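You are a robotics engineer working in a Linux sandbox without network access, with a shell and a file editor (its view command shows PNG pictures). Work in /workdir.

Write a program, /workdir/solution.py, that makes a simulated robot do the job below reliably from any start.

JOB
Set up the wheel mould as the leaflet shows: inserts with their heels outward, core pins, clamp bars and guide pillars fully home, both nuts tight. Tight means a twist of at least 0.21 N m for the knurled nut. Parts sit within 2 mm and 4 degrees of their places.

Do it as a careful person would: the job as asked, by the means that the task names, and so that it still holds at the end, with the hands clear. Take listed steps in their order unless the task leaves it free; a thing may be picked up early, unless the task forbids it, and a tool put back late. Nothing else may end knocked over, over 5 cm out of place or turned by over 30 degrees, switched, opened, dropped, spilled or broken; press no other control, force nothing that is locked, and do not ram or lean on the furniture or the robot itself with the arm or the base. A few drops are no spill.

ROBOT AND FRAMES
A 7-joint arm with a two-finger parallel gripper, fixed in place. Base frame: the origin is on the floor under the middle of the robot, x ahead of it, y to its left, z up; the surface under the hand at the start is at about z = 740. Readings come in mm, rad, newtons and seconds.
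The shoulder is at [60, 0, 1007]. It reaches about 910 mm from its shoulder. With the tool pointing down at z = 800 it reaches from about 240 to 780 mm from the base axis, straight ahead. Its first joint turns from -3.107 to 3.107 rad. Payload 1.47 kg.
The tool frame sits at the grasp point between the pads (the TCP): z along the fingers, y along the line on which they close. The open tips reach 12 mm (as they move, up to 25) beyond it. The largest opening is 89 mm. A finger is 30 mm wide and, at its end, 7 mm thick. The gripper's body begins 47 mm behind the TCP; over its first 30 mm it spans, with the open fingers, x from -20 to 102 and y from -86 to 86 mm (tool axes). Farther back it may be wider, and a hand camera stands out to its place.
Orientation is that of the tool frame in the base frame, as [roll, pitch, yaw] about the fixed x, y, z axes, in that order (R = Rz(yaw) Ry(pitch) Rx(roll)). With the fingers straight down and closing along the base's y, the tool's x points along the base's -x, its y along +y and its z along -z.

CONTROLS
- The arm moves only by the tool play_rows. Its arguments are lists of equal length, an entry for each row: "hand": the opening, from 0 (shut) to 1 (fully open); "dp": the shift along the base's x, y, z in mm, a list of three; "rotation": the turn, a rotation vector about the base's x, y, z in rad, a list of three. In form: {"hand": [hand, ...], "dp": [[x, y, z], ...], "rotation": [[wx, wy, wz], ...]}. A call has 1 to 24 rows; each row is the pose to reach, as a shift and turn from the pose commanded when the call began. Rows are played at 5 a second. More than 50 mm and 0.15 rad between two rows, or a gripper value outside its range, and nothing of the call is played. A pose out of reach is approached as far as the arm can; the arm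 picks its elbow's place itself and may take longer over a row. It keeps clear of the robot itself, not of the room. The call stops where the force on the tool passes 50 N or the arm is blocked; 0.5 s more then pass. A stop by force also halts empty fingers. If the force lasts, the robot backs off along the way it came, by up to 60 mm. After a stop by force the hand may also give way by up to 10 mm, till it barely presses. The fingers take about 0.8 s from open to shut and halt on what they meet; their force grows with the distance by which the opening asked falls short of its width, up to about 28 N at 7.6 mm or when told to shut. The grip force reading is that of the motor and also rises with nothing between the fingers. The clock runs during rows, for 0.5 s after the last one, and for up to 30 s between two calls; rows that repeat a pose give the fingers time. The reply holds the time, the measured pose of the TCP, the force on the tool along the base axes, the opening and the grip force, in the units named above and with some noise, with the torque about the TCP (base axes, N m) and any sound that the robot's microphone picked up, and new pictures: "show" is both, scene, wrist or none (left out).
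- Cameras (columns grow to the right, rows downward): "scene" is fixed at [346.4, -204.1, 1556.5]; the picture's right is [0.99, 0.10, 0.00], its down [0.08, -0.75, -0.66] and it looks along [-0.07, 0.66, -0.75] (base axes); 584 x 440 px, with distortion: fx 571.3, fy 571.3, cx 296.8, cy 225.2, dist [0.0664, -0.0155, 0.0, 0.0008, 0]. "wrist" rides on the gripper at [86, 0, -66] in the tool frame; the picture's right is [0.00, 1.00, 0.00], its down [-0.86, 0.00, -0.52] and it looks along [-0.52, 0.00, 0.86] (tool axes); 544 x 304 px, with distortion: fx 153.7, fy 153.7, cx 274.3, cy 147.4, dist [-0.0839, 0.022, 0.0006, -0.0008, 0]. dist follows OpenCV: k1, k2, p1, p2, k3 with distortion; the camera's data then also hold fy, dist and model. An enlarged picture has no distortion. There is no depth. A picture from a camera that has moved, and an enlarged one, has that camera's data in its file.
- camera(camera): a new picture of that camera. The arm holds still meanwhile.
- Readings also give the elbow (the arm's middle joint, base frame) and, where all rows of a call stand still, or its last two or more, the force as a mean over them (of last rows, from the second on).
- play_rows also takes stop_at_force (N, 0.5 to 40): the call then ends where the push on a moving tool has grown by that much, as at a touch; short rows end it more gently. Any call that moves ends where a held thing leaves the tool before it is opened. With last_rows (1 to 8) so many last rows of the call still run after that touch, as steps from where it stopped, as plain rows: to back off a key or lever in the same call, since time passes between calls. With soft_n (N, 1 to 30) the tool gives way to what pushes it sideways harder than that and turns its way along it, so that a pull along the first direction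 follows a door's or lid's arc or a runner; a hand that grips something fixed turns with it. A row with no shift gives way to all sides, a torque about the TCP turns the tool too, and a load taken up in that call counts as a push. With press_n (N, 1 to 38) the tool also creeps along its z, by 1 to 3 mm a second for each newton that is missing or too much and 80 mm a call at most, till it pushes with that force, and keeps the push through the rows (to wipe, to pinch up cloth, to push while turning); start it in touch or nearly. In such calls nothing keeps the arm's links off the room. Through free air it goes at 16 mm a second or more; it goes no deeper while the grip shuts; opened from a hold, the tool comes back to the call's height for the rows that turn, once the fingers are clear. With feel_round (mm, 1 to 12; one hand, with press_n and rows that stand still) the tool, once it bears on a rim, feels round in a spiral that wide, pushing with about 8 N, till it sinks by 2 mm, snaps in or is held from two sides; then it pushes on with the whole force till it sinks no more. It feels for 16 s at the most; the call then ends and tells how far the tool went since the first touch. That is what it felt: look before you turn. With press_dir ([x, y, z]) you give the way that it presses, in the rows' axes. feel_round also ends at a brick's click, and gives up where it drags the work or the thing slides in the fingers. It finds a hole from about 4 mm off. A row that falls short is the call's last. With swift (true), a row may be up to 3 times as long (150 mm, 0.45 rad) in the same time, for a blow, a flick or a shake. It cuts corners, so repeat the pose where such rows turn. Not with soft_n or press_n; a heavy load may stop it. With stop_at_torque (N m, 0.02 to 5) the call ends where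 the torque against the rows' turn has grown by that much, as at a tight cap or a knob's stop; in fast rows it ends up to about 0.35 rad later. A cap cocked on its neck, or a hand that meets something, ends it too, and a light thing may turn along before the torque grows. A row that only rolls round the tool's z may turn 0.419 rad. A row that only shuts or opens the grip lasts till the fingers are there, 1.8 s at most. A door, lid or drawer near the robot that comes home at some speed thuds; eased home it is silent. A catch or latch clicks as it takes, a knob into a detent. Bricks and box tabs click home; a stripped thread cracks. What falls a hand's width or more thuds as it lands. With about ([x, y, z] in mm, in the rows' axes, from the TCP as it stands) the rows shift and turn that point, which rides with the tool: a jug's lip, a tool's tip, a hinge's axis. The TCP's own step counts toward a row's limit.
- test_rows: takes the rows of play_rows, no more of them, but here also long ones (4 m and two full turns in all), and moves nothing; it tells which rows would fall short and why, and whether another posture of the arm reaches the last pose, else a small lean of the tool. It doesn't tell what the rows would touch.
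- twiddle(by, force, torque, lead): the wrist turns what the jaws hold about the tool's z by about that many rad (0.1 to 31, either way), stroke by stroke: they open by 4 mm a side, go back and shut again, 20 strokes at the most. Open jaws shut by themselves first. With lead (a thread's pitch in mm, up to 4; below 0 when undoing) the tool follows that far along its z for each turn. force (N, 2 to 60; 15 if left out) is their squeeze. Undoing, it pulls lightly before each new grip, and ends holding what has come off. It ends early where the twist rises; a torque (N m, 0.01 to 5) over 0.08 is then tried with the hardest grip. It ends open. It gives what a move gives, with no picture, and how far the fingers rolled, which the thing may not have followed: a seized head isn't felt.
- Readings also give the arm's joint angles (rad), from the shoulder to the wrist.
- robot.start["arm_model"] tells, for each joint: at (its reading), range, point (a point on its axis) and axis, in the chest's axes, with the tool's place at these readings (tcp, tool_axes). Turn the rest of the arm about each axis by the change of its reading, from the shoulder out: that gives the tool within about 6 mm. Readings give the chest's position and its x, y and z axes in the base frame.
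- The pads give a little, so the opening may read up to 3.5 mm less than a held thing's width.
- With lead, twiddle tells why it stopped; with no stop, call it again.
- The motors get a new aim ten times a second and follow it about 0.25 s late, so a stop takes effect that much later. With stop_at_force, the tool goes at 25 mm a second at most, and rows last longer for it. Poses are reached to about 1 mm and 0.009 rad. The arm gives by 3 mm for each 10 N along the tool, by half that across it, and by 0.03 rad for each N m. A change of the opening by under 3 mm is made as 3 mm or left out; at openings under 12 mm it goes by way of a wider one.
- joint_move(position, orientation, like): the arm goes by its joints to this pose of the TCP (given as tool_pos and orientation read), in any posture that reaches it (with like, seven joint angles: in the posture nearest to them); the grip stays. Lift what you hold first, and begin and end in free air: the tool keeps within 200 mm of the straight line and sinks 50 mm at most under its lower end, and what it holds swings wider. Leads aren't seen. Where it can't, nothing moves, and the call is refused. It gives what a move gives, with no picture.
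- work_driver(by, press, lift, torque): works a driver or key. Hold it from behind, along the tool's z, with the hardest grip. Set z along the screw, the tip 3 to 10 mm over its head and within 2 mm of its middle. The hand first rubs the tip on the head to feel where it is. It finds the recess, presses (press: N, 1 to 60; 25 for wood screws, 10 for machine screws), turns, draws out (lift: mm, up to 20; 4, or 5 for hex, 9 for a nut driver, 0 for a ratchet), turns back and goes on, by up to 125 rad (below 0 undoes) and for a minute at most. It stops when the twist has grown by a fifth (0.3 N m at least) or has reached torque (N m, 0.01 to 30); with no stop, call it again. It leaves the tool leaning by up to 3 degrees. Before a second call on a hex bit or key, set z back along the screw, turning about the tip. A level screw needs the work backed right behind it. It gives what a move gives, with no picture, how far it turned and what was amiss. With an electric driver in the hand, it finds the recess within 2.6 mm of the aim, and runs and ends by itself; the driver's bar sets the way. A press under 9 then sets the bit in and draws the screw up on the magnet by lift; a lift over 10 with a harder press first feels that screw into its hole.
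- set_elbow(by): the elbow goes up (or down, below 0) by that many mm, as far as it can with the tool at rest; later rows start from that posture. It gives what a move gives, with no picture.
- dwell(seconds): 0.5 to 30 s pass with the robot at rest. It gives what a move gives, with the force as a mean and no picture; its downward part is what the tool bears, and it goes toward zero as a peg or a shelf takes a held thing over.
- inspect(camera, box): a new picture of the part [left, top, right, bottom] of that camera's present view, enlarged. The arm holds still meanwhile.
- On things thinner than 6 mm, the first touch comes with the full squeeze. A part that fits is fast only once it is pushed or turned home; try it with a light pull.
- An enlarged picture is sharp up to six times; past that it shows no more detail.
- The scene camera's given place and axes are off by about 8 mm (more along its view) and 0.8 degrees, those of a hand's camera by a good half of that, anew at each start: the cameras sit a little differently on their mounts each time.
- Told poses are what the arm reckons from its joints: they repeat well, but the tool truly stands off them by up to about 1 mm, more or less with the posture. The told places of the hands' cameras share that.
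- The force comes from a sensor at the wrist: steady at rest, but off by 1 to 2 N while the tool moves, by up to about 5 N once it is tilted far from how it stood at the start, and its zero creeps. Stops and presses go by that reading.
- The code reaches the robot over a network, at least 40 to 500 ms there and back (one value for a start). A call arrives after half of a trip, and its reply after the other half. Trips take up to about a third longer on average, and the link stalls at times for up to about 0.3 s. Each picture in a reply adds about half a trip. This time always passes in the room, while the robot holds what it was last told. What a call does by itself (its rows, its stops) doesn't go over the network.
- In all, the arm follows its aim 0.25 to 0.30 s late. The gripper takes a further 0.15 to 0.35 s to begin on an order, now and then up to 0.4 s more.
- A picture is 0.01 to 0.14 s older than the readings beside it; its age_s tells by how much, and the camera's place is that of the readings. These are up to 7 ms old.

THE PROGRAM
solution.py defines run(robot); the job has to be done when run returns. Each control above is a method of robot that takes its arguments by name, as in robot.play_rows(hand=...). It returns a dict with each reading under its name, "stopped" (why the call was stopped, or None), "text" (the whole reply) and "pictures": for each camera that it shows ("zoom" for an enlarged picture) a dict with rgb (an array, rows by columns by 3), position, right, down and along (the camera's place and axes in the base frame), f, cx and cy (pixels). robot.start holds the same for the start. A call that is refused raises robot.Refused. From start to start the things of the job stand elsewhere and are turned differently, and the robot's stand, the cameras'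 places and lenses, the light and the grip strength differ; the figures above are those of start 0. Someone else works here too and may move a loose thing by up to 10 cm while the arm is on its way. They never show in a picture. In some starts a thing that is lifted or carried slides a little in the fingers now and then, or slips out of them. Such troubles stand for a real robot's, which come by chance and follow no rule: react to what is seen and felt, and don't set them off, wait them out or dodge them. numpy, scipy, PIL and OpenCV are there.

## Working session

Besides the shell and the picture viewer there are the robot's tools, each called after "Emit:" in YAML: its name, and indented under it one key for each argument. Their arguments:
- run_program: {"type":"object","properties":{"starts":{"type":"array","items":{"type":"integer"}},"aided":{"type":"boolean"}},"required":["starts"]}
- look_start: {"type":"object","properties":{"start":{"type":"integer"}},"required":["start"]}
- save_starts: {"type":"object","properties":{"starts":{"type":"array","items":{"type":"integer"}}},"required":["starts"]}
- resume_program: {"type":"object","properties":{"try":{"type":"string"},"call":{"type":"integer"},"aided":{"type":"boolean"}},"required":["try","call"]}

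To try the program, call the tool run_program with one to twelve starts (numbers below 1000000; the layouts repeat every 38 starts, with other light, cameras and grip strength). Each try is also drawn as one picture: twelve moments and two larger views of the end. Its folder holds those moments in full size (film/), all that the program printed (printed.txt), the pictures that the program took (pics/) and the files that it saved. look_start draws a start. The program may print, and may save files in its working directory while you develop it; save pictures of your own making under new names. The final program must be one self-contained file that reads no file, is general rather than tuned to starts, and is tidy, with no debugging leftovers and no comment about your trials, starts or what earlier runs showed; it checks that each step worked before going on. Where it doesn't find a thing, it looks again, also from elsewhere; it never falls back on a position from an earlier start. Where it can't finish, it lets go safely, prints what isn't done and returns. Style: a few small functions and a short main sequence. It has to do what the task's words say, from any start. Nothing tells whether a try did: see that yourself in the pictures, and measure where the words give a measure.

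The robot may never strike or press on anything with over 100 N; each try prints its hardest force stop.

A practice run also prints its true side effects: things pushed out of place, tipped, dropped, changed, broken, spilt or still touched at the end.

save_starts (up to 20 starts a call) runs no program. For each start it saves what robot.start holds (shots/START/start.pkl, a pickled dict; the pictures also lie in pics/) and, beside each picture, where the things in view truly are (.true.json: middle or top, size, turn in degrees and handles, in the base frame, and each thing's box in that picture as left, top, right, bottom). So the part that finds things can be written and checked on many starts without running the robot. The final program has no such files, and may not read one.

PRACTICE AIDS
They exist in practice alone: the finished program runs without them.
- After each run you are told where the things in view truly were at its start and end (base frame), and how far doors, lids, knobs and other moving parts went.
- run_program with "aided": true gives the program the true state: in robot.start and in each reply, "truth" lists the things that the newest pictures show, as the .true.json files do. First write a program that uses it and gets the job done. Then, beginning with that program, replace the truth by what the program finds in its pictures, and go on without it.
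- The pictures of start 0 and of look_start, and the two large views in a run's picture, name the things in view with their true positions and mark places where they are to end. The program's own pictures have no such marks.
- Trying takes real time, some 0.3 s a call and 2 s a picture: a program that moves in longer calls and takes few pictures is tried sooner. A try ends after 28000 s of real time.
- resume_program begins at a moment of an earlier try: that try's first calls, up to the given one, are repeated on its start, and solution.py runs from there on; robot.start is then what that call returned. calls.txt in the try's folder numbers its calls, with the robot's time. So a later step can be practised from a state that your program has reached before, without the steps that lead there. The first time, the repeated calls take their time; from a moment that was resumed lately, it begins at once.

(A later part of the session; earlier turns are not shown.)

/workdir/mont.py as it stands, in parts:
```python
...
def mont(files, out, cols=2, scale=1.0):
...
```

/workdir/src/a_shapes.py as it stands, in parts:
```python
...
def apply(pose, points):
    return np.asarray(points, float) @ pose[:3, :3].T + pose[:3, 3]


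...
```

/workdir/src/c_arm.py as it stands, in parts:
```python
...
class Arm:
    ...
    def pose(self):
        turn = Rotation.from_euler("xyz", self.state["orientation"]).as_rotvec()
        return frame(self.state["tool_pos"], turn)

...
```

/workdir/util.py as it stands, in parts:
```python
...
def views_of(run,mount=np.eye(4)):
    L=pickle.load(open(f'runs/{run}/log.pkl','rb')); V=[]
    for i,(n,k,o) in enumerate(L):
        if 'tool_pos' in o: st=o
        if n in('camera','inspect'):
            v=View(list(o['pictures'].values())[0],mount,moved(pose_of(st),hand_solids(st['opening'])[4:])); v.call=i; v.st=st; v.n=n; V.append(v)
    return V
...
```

```bash
cd /workdir && cat exp1.py dev.py util.py mont.py t3.py
```

```text
def run(robot):
    arm=Arm(robot)
    c=max([k for p in robot.start['pictures'].values() for k in likely_places(BOLSTER,View(p),767.2,(60,0),900,1)],key=lambda k:k.score)
    B=c.pose
    if B[:2,1]@B[:2,3]<0: B=B@flat(0,0,0,PI)
    r=robot.set_elbow(by=200); arm.state=r; print(robot.start['elbow'],r['elbow'],r['joint angles'],r['stopped'])
    arm.grip(88.8)
    views=[]
    for k,(x,y,h,hd) in enumerate([(30,-40,180,PI),(-70,0,120,PI*.75),(0,-60,150,PI/2),(-20,30,110,0),(0,-60,130,-PI/4)]):
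        g=within_reach(B@tool_at(x,y,h,hd))
        if k==0: arm.go(raised(g,arm.pose[2,3]-g[2,3]))
        arm.go(g)
        v=arm.look(around(B,*((150,110) if k==0 else (108,70)))); views.append(v)
        if k==0:
            c=likely_places(BOLSTER,v,767.2,B[:2,3],200,1)[0]; B=c.pose
            if B[:2,1]@B[:2,3]<0: B=B@flat(0,0,0,PI)
            print(c.score)
        print(arm.state['joint angles'],roll_of(arm.pose))
    t=fit(BOLSTER,B,views,(8,8,0,0,0,.05),reaches=(10,7,5,3,2,1,.7),mount=(5,5,5,.012,.012,.012))
    B=t.pose; arm.mount=inv(views[0].told)@views[0].pose
    print(t.score,B[:3,3],np.degrees(yaw_of(B)),arm.mount[:3,3],rotvec(arm.mount)*1000)
    print([ (inv(B)@fit(BOLSTER,B,[v],(2,2,2,0,0,.02)).pose)[:3,3] for v in views])
    for x,hd in [(-230,0),(-30,0),(170,0),(230,PI),(30,PI),(-170,PI)]:
        g=within_reach(B@tool_at(x,-60,230,hd))
        arm.go(g)
        arm.look()
        arm.look(around(B@flat(x,0,0,hd)@flat(-5,0,0),130,190))
        print(arm.state['joint angles'],roll_of(arm.pose))


import pickle as _pk, time as _time, traceback as _tb
np.set_printoptions(precision=2, suppress=True, linewidth=200)
class _Rec:
    def __init__(s, r): s._r = r; s.log = [('start', {}, r.start)]; s.start = r.start; s.Refused = r.Refused
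    def __getattr__(s, n):
        def f(**k):
            o = getattr(s._r, n)(**k); s.log.append((n, k, o)); return o
        return f
_run = run
def run(robot):
    global REC
    REC = _Rec(robot); t0 = _time.time()
    try: _run(REC)
    finally:
        _pk.dump(REC.log, open('log.pkl', 'wb')); print('real', round(_time.time() - t0), 'calls', len(REC.log))
import pickle,json,time,glob,sys
from mont import mont
exec(''.join(open(f).read() for f in sorted(glob.glob('src/[a-e]_*.py'))))
np.set_printoptions(precision=2,suppress=True,linewidth=200)
NAMES={'cavity insert':INSERT,'core pin':PIN,'clamp bar':BAR,'guide pillar':PILLAR,'knurled nut':NUT,'core pin holder':HOLDER}
def truth(s):
    t=json.load(open(f'shots/{s%38}/pics/000_scene.true.json'))['things']; o=[]
    for x in t:
        k=NAMES.get(x['name'])
        if k:
            p=flat(*x['centre'][:2],x['foot_top_z'][1],np.radians(x['yaw']))@flat({INSERT:-3,BAR:2.85}.get(k,0),0,0); o.append(Thing(k,p))
    return o
def pose_of(st): return frame(st['tool_pos'],Rotation.from_euler('xyz',st['orientation']).as_rotvec())
def views_of(run,mount=np.eye(4)):
    L=pickle.load(open(f'runs/{run}/log.pkl','rb')); V=[]
    for i,(n,k,o) in enumerate(L):
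        if 'tool_pos' in o: st=o
        if n in('camera','inspect'):
            v=View(list(o['pictures'].values())[0],mount,moved(pose_of(st),hand_solids(st['opening'])[4:])); v.call=i; v.st=st; v.n=n; V.append(v)
    return V
def show(v,things=(),k=1.5):
    im=cv2.resize(v.rgb[...,::-1],None,fx=k,fy=k,interpolation=cv2.INTER_CUBIC)
    for t in things:
        P=apply(t.pose,t.kind.edges[:,:3]); P=P[v.sees(P,t.solids())]
        for u in v.project(P): cv2.circle(im,tuple(np.round(((u+.5)*k-.5)*8).astype(int).tolist()),6,(0,0,255),-1,cv2.LINE_AA,3)
    return im
import sys, cv2, numpy as np
def mont(files, out, cols=2, scale=1.0):
    ims=[cv2.imread(f) if isinstance(f,str) else f for f in files]
    ims=[cv2.resize(i,None,fx=scale,fy=scale,interpolation=cv2.INTER_CUBIC if scale>1 else cv2.INTER_AREA) for i in ims]
    h=max(i.shape[0] for i in ims); w=max(i.shape[1] for i in ims)
    rows=(len(ims)+cols-1)//cols
    M=np.zeros((rows*h,cols*w,3),np.uint8)
    for k,i in enumerate(ims):
        M[k//cols*h:k//cols*h+i.shape[0],k%cols*w:k%cols*w+i.shape[1]]=i
    cv2.imwrite(out,M)
if __name__=='__main__':
    mont(sys.argv[4:],sys.argv[1],int(sys.argv[2]),float(sys.argv[3]))
from util import *
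C=pickle.load(open('cal.pkl','rb'))
rows=[]
for s in (1,3,4,5,7,8,13,17):
    V=views_of(f'006_start{s}',C[s][1])[6::2]; T=truth(s); B=C[s][0]
    if not any(t.kind is HOLDER for t in T): T.append(Thing(HOLDER,B@flat(205,40.5,-7)))
    bench=np.median(np.vstack([v.rgb.reshape(-1,3) for v in V]),axis=0); t0=time.time()
    for vi,v in enumerate(V):
        c=v.pose[:3,3]+v.pose[:3,2]*330
        for k in STEPS+(HOLDER,):
            for g in likely_places(k,v,740+k.height,c,270,10):
                col=v.colour(apply(g.pose,k.patch[:,:3]))/bench
                if not k.colour(*col) and not any(t.kind is k and apart(t.pose,g.pose)<4 for t in T): continue
                f=max((fit(k,g.pose@flat(0,0,0,a),[v],(2,2,0,0,0,.05 if k.period else 0),reaches=(2,1)) for a in (np.arange(4)*PI/2 if k is INSERT else [0])),key=lambda t:t.score)
                z=fit(k,f.pose,[v],(30,30,30,0,0,0),reaches=(1,1)).pose[2,3]-f.pose[2,3]
                m=[t for t in T if t.kind is k and apart(t.pose,f.pose)<4]
                rows.append((s,vi,k.name,bool(m),g.score,f.score,z,col,k.colour(*col),(inv(B)@f.pose)[:2,3],np.degrees(wrap(yaw_of(f.pose)-yaw_of(m[0].pose))) if m and k.period else 0,T.index(m[0]) if m else -1))
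    print(s,bench,time.time()-t0,[ (i,t.kind.name) for i,t in enumerate(T) if not any(r[0]==s and r[-1]==i for r in rows)])
pickle.dump(rows,open('rows.pkl','wb'))
for k in STEPS+(HOLDER,):
    tp=[r for r in rows if r[2]==k.name and r[3]]; fp=[r for r in rows if r[2]==k.name and not r[3]]
    q=lambda a:np.percentile(a,[0,5,25,50,95,100])
    print(k.name,len(tp),len(fp),'\n tp coarse',q([r[4] for r in tp]),'fit',q([r[5] for r in tp]),'z',q([r[6] for r in tp]),'yaw',q([abs(r[10]) for r in tp]),'\n g',q([r[7][1] for r in tp]),'r/g',q([r[7][0]/r[7][1] for r in tp]),'b/g',q([r[7][2]/r[7][1] for r in tp]),'colour fails',sum(not r[8] for r in tp))
    for r in sorted(fp,key=lambda r:-r[4]*r[5])[:6]: print('   FP',r[:2],np.round(r[4:7],2),r[7],r[9])
```

View /workdir/start0/pics/000_scene.png

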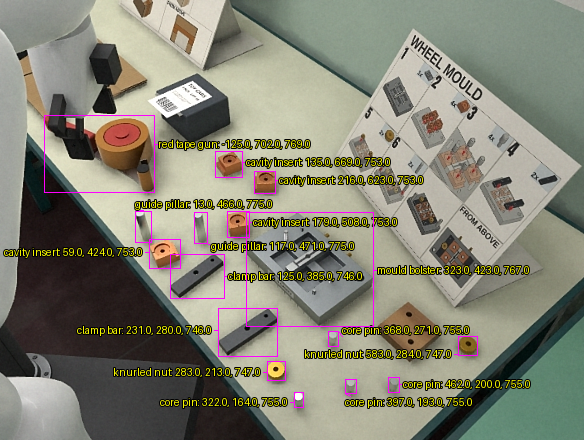

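```bash
cd /workdir && cat shots/0/pics/000_scene.true.json | head -c 3500; ls runs runs/006_start1 runs/006_start1/pics; cat runs/006_start1/calls.txt | head -40
```

```text
{"time_s": 0.0, "things": [{"name": "cavity insert", "centre": [216.0, 623.0, 753.0], "size": [42.0, 36.0, 26.0], "yaw": -172.0, "tilt": 0, "foot_top_z": [740.0, 766.0], "box": [254, 171, 275, 193]}, {"name": "core pin", "centre": [397.0, 193.0, 755.0], "size": [14.0, 14.0, 30.0], "yaw": 119.0, "tilt": 0, "foot_top_z": [740.0, 770.0], "box": [345, 379, 356, 393]}, {"name": "cavity insert", "centre": [179.0, 508.0, 753.0], "size": [42.0, 36.0, 26.0], "yaw": 107.0, "tilt": 0, "foot_top_z": [740.0, 766.0], "box": [227, 211, 249, 237]}, {"name": "core pin", "centre": [368.0, 271.0, 755.0], "size": [14.0, 14.0, 30.0], "yaw": -170.0, "tilt": 0, "foot_top_z": [740.0, 770.0], "box": [328, 331, 338, 346]}, {"name": "cavity insert", "centre": [135.0, 669.0, 753.0], "size": [42.0, 36.0, 26.0], "yaw": -144.0, "tilt": 0, "foot_top_z": [740.0, 766.0], "box": [215, 151, 242, 177]}, {"name": "core pin", "centre": [462.0, 200.0, 755.0], "size": [14.0, 14.0, 30.0], "yaw": -81.0, "tilt": 0, "foot_top_z": [740.0, 770.0], "box": [388, 377, 399, 392]}, {"name": "cavity insert", "centre": [59.0, 424.0, 753.0], "size": [42.0, 36.0, 26.0], "yaw": 33.0, "tilt": 0, "foot_top_z": [740.0, 766.0], "box": [149, 239, 180, 268]}, {"name": "core pin", "centre": [322.0, 164.0, 755.0], "size": [14.0, 14.0, 30.0], "yaw": -140.0, "tilt": 0, "foot_top_z": [740.0, 770.0], "box": [294, 392, 303, 407]}, {"name": "clamp bar", "centre": [125.0, 385.0, 746.0], "size": [26.0, 100.0, 12.0], "yaw": 141.0, "tilt": 0, "foot_top_z": [740.0, 752.0], "box": [170, 254, 224, 298]}, {"name": "guide pillar", "centre": [117.0, 471.0, 775.0], "size": [16.0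, 16.0, 70.0], "yaw": -82.0, "tilt": 0, "foot_top_z": [740.0, 810.0], "box": [194, 212, 207, 243]}, {"name": "clamp bar", "centre": [231.0, 280.0, 746.0], "size": [26.0, 100.0, 12.0], "yaw": 133.0, "tilt": 0, "foot_top_z": [740.0, 752.0], "box": [218, 308, 277, 356]}, {"name": "guide pillar", "centre": [13.0, 466.0, 775.0], "size": [16.0, 16.0, 70.0], "yaw": -10.0, "tilt": 0, "foot_top_z": [740.0, 810.0], "box": [135, 211, 151, 242]}, {"name": "knurled nut", "centre": [283.0, 213.0, 747.0], "size": [28.0, 27.0, 14.0], "yaw": 117.0, "tilt": 0, "foot_top_z": [740.0, 754.0], "box": [267, 361, 285, 380]}, {"name": "knurled nut", "centre": [583.0, 284.0, 747.0], "size": [28.0, 27.0, 14.0], "yaw": 136.0, "tilt": 0, "foot_top_z": [740.0, 754.0], "box": [458, 336, 477, 355]}, {"name": "mould bolster", "centre": [323.0, 423.0, 767.0], "size": [200.0, 139.0, 54.0], "yaw": -45.0, "tilt": 0, "foot_top_z": [740.0, 794.0], "box": [246, 212, 373, 326]}, {"name": "red tape gun", "centre": [-125.0, 702.0, 769.0], "size": [307.0, 125.0, 58.0], "yaw": -25.0, "tilt": 0, "foot_top_z": [740.0, 798.0], "handles": [[-217.0, 725.0, 769.0]], "box": [44, 115, 154, 192]}]}runs:
001_start0
003_start0
004_start0
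005_start0
006_start1
006_start13
006_start17
006_start3
006_start4
006_start5
006_start7
006_start8

runs/006_start1:
calls.txt
film
film.png
log.pkl
pics
printed.txt
solution.py

runs/006_start1/pics:
000_scene.json
000_scene.png
000_wrist.json
000_wrist.png
007_zoom.json
007_zoom.png
009_zoom.json
009_zoom.png
012_zoom.json
012_zoom.png
014_zoom.json
014_zoom.png
017_zoom.json
017_zoom.png
019_wrist.json
019_wrist.png
020_zoom.json
020_zoom.png
023_wrist.json
023_wrist.png
024_zoom.json
024_zoom.png
026_wrist.json
026_wrist.png
027_zoom.json
027_zoom.png
031_wrist.json
031_wrist.png
032_zoom.json
032_zoom.png
035_wrist.json
035_wrist.png
036_zoom.json
036_zoom.png
038_wrist.json
038_wrist.png
039_zoom.json
039_zoom.png
1 5.0 s set_elbow
2 6.3 s play_rows
3 9.2 s play_rows
4 10.7 s play_rows
5 11.1 s inspect
6 13.9 s play_rows
7 14.3 s inspect
8 17.1 s play_rows
9 17.5 s inspect
10 21.6 s play_rows
11 21.9 s inspect
12 24.7 s play_rows
13 25.1 s inspect
14 28.0 s play_rows
15 28.4 s camera
16 28.9 s inspect
17 31.2 s play_rows
18 31.5 s camera
19 32.1 s inspect
20 34.4 s play_rows
21 34.7 s camera
22 35.2 s inspect
23 41.1 s play_rows
24 43.0 s play_rows
25 43.4 s camera
26 43.9 s inspect
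27 46.2 s play_rows
28 46.6 s camera
29 47.1 s inspect
30 49.4 s play_rows
31 49.8 s camera
32 50.3 s inspect
```

```bash
cd /workdir && cat lay.py | head -60; ls v | head -80; python3 mont.py v/s1.png 2 1.4 runs/006_start1/pics/0{19,23,26,31,35,38}_wrist.png
```

```text
import json,numpy as np,cv2,sys
from mont import mont
ims=[]
for s in range(20):
    t=json.load(open(f'shots/{s}/pics/000_scene.true.json'))['things']+json.load(open(f'shots/{s}/pics/000_wrist.true.json'))['things']
    t=list({(x['name'],tuple(x['centre'])):x for x in t}.values())
    b=[x for x in t if x['name']=='mould bolster']
    if not b: continue
    b=b[0]; a=np.radians(b['yaw']); R=np.array([[np.cos(a),np.sin(a)],[-np.sin(a),np.cos(a)]])
    im=np.full((300,440,3),255,np.uint8); polys=[]
    col={'cavity insert':(0,100,255),'core pin':(255,0,0),'clamp bar':(0,0,0),'guide pillar':(255,0,255),'knurled nut':(0,200,200)}
    for x in t:
        c=R@(np.array(x['centre'][:2])-b['centre'][:2]); P=cv2.boxPoints((tuple(c),tuple(x['size'][:2]),x['yaw']-b['yaw']))
        cv2.polylines(im,[(P*[.5,-.5]+[250,130]).astype(np.int32)],True,col.get(x['name'],(120,120,120)),1)
        polys.append((x['name'],P,c))
    o=R@(-np.array(b['centre'][:2])); cv2.circle(im,tuple((o*[.5,-.5]+[250,130]).astype(int).tolist()),150,(0,200,0)); cv2.putText(im,str(s),(5,20),0,.6,(0,0,0))
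    ims.append(im)
    g=[]
    for i,(n,P,c) in enumerate(polys):
        if n in col:
            d=min((min(-cv2.pointPolygonTest(Q,tuple(map(float,p)),True) for p in np.vstack([np.linspace(P[k],P[(k+1)%4],8) for k in range(4)])),m) for j,(m,Q,_) in enumerate(polys) if j!=i)
            g.append((round(d[0]),n[-4:],d[1][-4:]))
    C=np.array([c for n,P,c in polys if n in col]); r=[np.hypot(*x['centre'][:2]) for x in t if x['name'] in col]
    print(s,sorted(g)[:4],C.min(0).round(),C.max(0).round(),round(min(r)),round(max(r)))
mont(ims,'v/a.png',4,1)
a.png
b.png
```

View /workdir/v/s1.png

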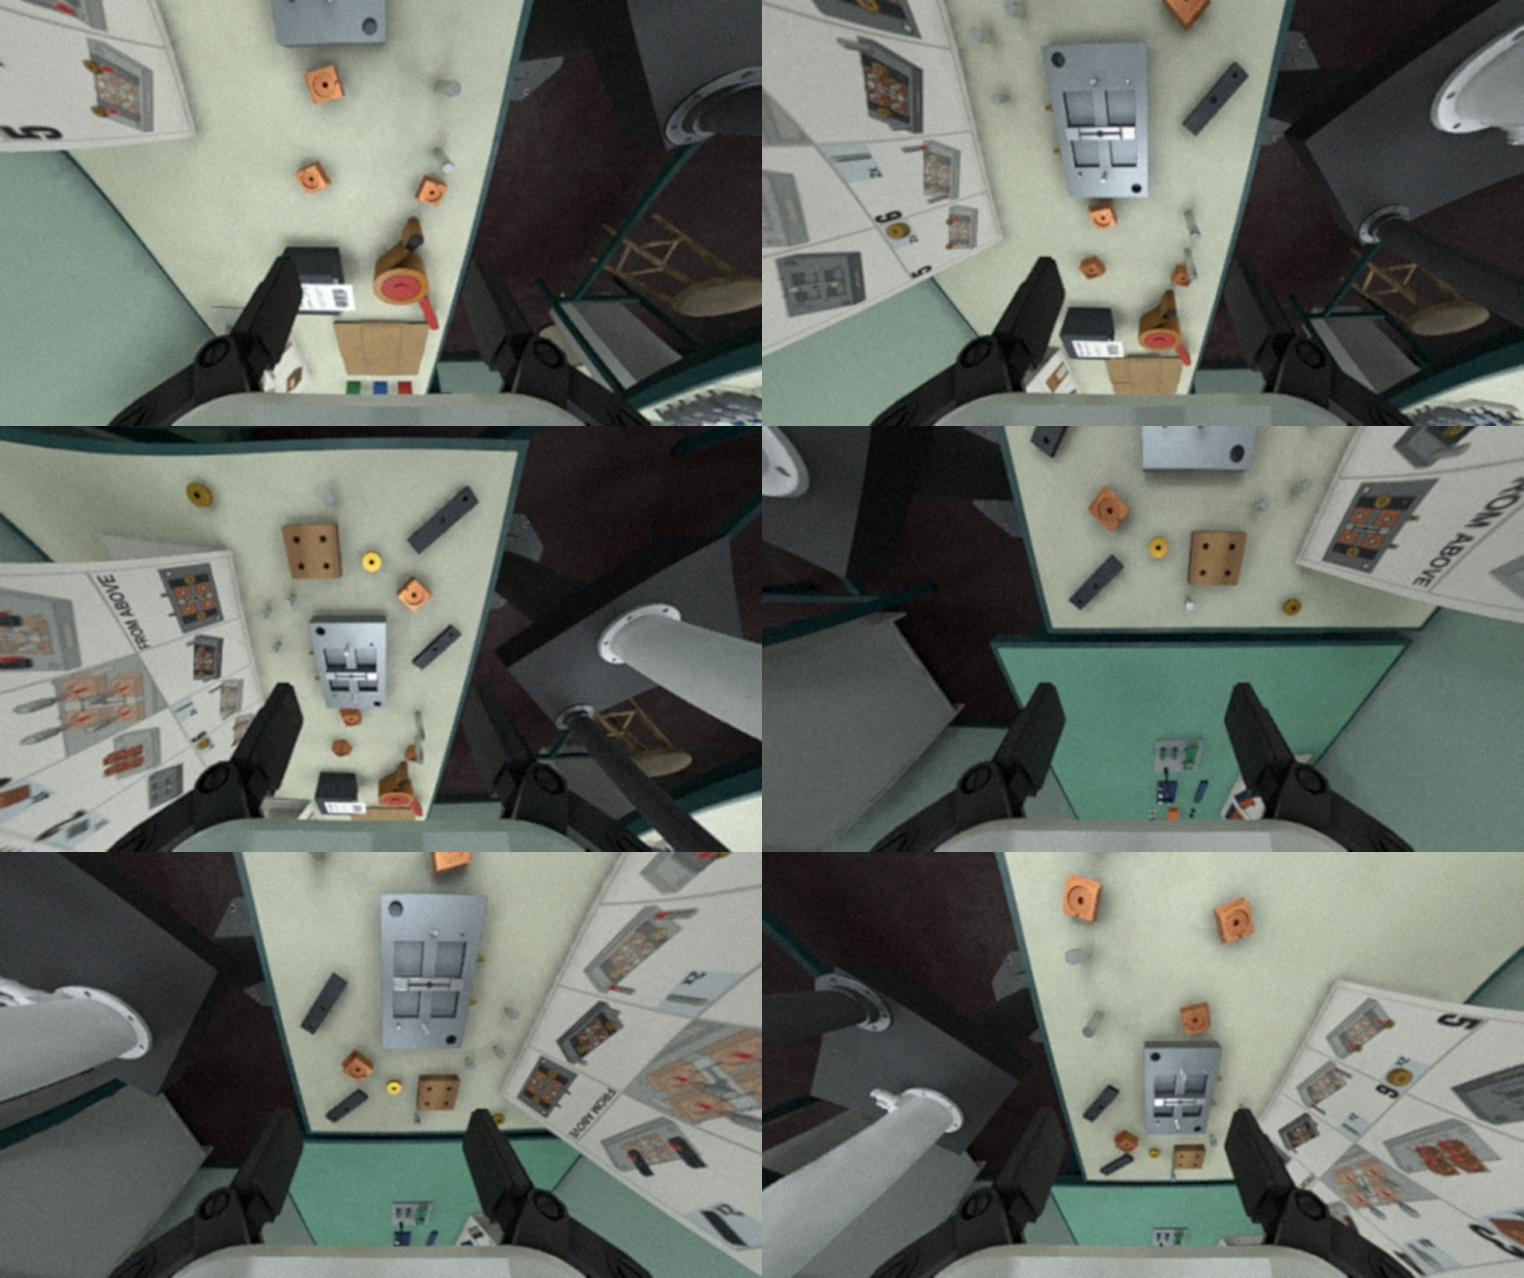

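```bash
cd /workdir && python3 lay.py | tail -20
```

```text
0 [(31, ' pin', 'ster'), (31, 'llar', 'sert'), (31, 'sert', 'llar'), (35, 'sert', 'ster')] [-307. -189.] [282.  86.] 354 682
1 [(23, 'sert', 'ster'), (27, ' pin', 'ster'), (29, 'llar', 'sert'), (29, 'sert', 'llar')] [-299. -158.] [280. 174.] 420 795
2 [(28, ' pin', 'lder'), (31, ' pin', ' pin'), (33, ' bar', 'sert'), (33, 'sert', ' bar')] [-277. -184.] [305. 126.] 478 802
3 [(16, ' nut', 'ster'), (23, ' bar', ' nut'), (23, ' nut', ' bar'), (27, 'sert', 'ster')] [-307. -215.] [246. 129.] 314 631
4 [(16, ' pin', 'lder'), (25, ' pin', ' pin'), (25, ' pin', ' pin'), (25, ' pin', 'lder')] [-261. -179.] [298. 151.] 425 821
5 [(20, 'llar', 'ster'), (22, 'sert', 'ster'), (25, ' nut', ' pin'), (25, ' pin', ' nut')] [-288. -214.] [287. 205.] 320 775
8 [(16, ' pin', 'ster'), (22, ' bar', 'ster'), (22, ' pin', 'sert'), (22, 'sert', ' pin')] [-356. -199.] [281.  95.] 433 799
9 [(18, ' pin', 'lder'), (20, ' nut', ' nut'), (20, ' nut', ' nut'), (27, ' pin', 'ster')] [-275. -197.] [268. 105.] 355 722
10 [(16, ' pin', 'ster'), (19, ' pin', 'ster'), (20, ' bar', 'ster'), (22, 'sert', ' bar')] [-306. -208.] [272. 123.] 453 786
11 [(16, ' nut', 'ster'), (17, ' pin', 'ster'), (18, ' bar', 'sert'), (18, 'sert', ' bar')] [-295. -188.] [294.  99.] 344 721
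12 [(23, ' pin', 'ster'), (28, 'sert', 'sert'), (28, 'sert', 'sert'), (30, ' pin', 'lder')] [-325. -183.] [288. 156.] 353 768
13 [(15, ' pin', 'ster'), (22, 'sert', 'lder'), (26, ' bar', 'sert'), (27, ' pin', ' pin')] [-231. -198.] [230. 125.] 355 749
15 [(20, 'llar', 'ster'), (21, ' pin', 'ster'), (21, 'sert', 'sert'), (21, 'sert', 'sert')] [-288. -206.] [257. 124.] 406 726
16 [(18, ' pin', 'lder'), (30, ' bar', ' pin'), (30, ' nut', 'lder'), (30, ' pin', ' bar')] [-305. -188.] [270. 127.] 390 715
17 [(14, ' bar', 'ster'), (15, ' pin', 'ster'), (17, ' bar', ' pin'), (19, 'llar', ' bar')] [-288. -211.] [282.  89.] 465 814
18 [(25, ' bar', 'llar'), (25, 'llar', ' bar'), (25, 'sert', 'llar'), (26, ' pin', 'ster')] [-310. -180.] [265. 122.] 416 796
19 [(18, ' nut', ' pin'), (18, ' pin', ' nut'), (19, 'llar', 'sert'), (19, 'sert', 'llar')] [-295. -170.] [276. 112.] 358 639
```

View /workdir/v/a.png

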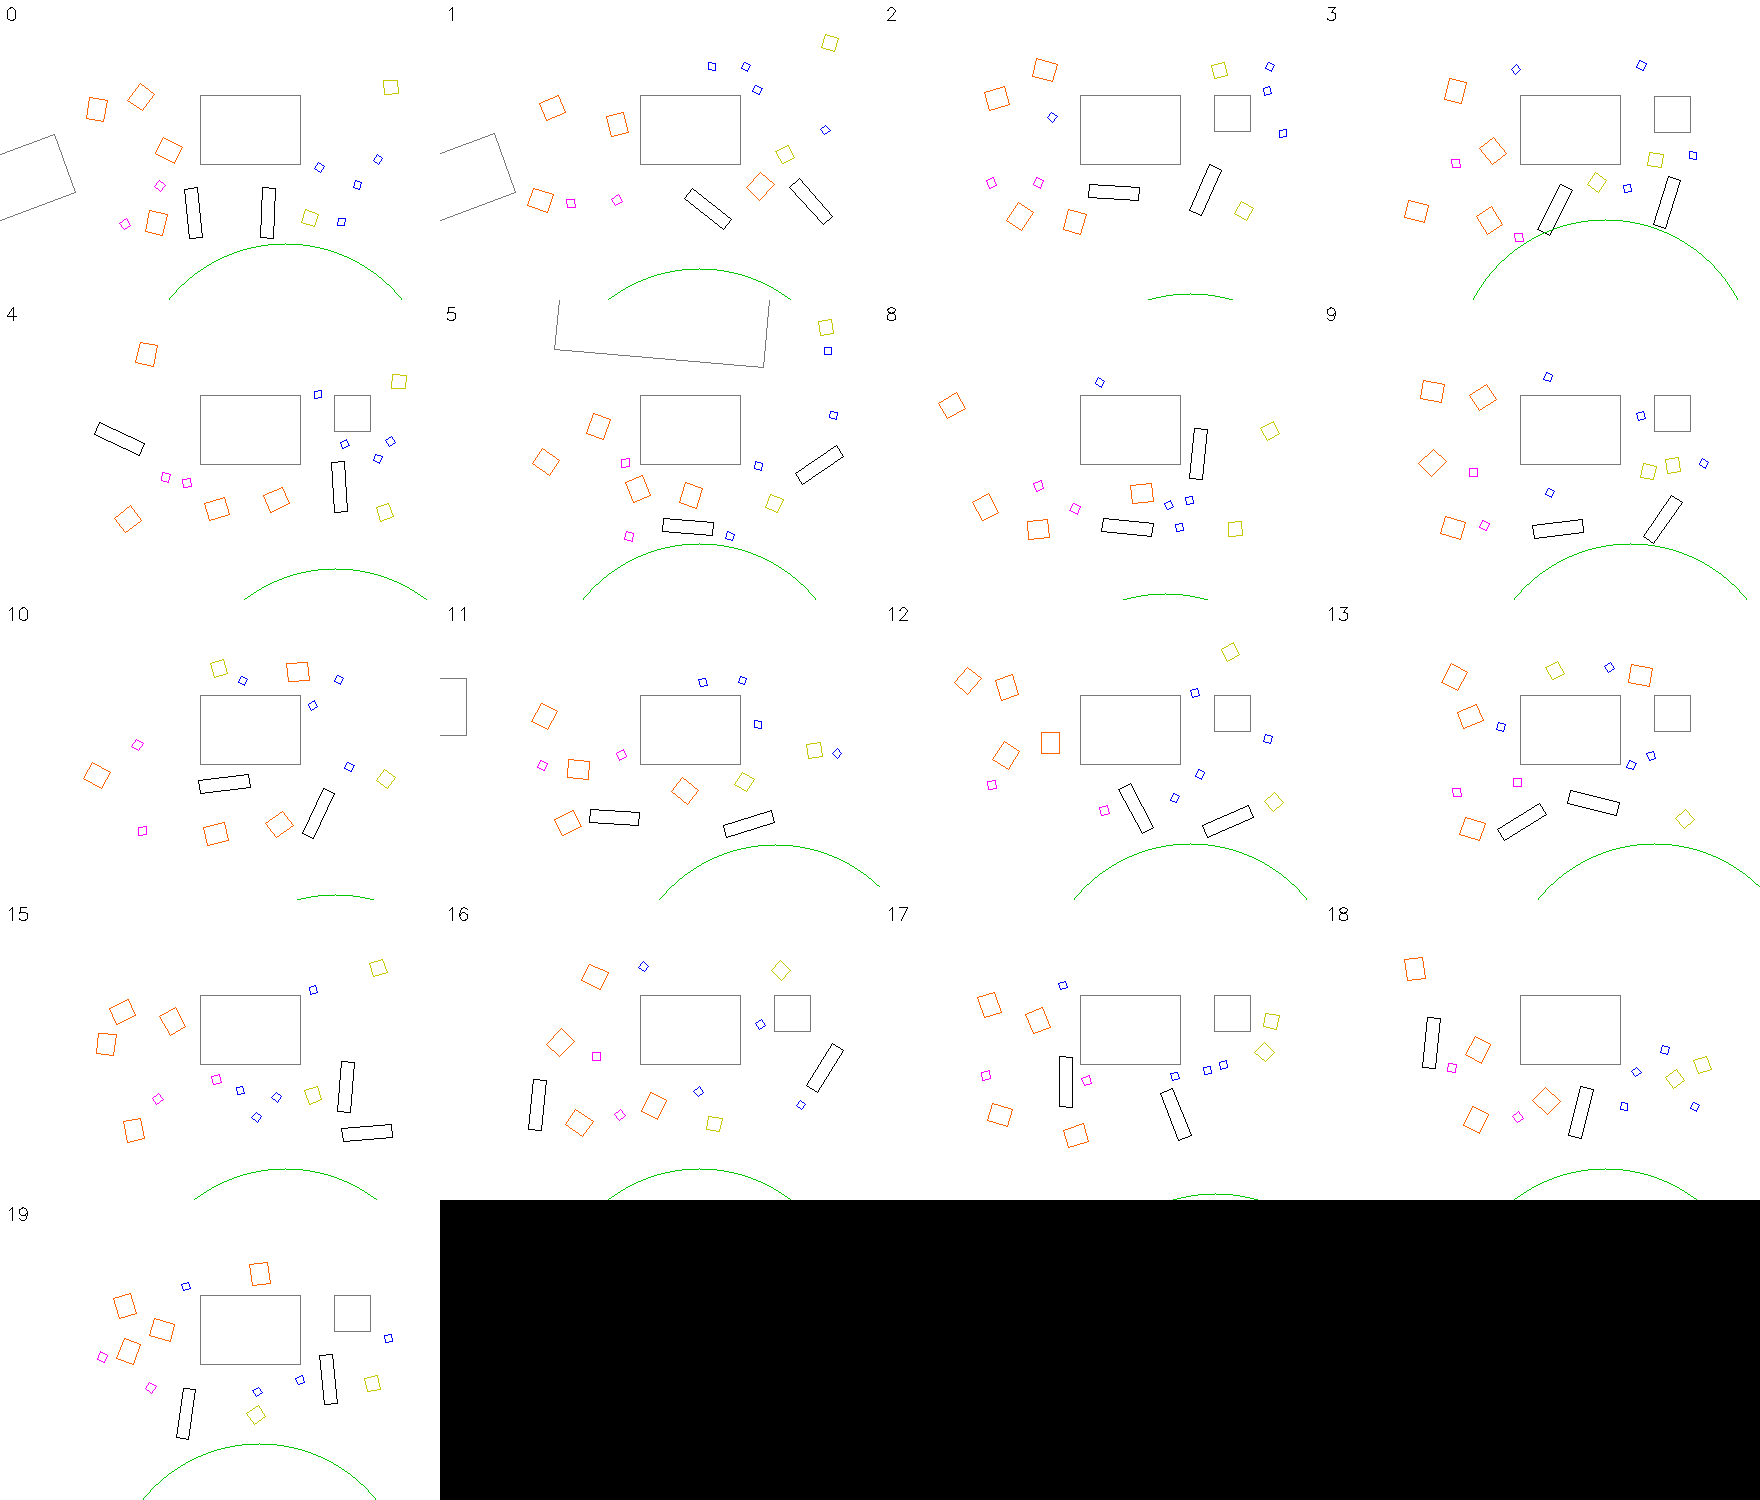

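```bash
cd /workdir && cat > t4.py <<'EOF'
from util import *
from itertools import combinations
from scipy.spatial import cKDTree
C=pickle.load(open('cal.pkl','rb'))
def rays(view,pixels):
    local=cv2.undistortPoints(pixels[:,None].astype(float),np.array([[view.f,0,view.centre[0]],[0,view.f,view.centre[1]],[0,0,1]]),np.array([*view.dist[:2],0,0],float))[:,0]
    r=np.c_[local,np.ones(len(local))]@view.pose[:3,:3].T
    return r/norm(r,axis=1,keepdims=True)
def cloud(views):
    sift=cv2.SIFT_create(contrastThreshold=0.015); F=[]
    for v in views:
        k,d=sift.detectAndCompute(cv2.cvtColor(v.rgb,cv2.COLOR_RGB2GRAY),None)
        F.append((v.pose[:3,3],rays(v,np.array([p.pt for p in k])),d))
    P=[]
    for (a,ra,da),(b,rb,db) in combinations(F,2):
        if norm(a-b)<40: continue
        m=[(p.queryIdx,p.trainIdx) for p,q in cv2.BFMatcher().knnMatch(da,db,2) if p.distance<0.8*q.distance]
        if not m: continue
        i,j=np.transpose(m); u,w=ra[i],rb[j]; n=np.cross(u,w); n2=(n*n).sum(1)
        s=(np.cross(b-a,w)*n).sum(1)/n2; t=(np.cross(b-a,u)*n).sum(1)/n2
        p,q=a+u*s[:,None],b+w*t[:,None]
        ok=(norm(p-q,axis=1)<0.008*s)&(s>120)&(t>120)&(n2>0.01)
        P.append(((p+q)/2)[ok])
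    return np.vstack(P)
ims=[]
for s in (1,3,4,5,7,8,13,17):
    B,mt=C[s]; V=views_of(f'006_start{s}',mt); t0=time.time()
    P=cloud(V); Q=apply(inv(B),P); Q=Q[(Q[:,2]>-20)&(Q[:,2]<300)]
    nb=cKDTree(Q).query_ball_point(Q,25,return_length=True)
    print(s,len(Q),(nb>=4).sum(),time.time()-t0)
    im=np.full((400,560,3),255,np.uint8)
    for q,n in zip(Q,nb):
        c=cv2.applyColorMap(np.uint8([[np.clip((q[2]+27)*.9,0,255)]]),cv2.COLORMAP_JET)[0,0].tolist()
        cv2.circle(im,(int(q[0]*.5+330),int(250-q[1]*.5)),2 if n>=4 else 4,c,-1 if n>=4 else 1)
    cv2.rectangle(im,(280,220),(380,280),(0,0,0)); ims.append(im)
mont(ims,'v/a.png',3,1)
EOF
OMP_NUM_THREADS=1 python3 t4.py
```

```text
1 869 724 0.8984289169311523
3 749 656 0.6042182445526123
4 825 690 0.5863528251647949
5 1069 934 0.7673275470733643
7 569 444 0.5597970485687256
8 660 562 0.48781824111938477
13 719 600 0.5458042621612549
17 694 602 0.527430534362793
```

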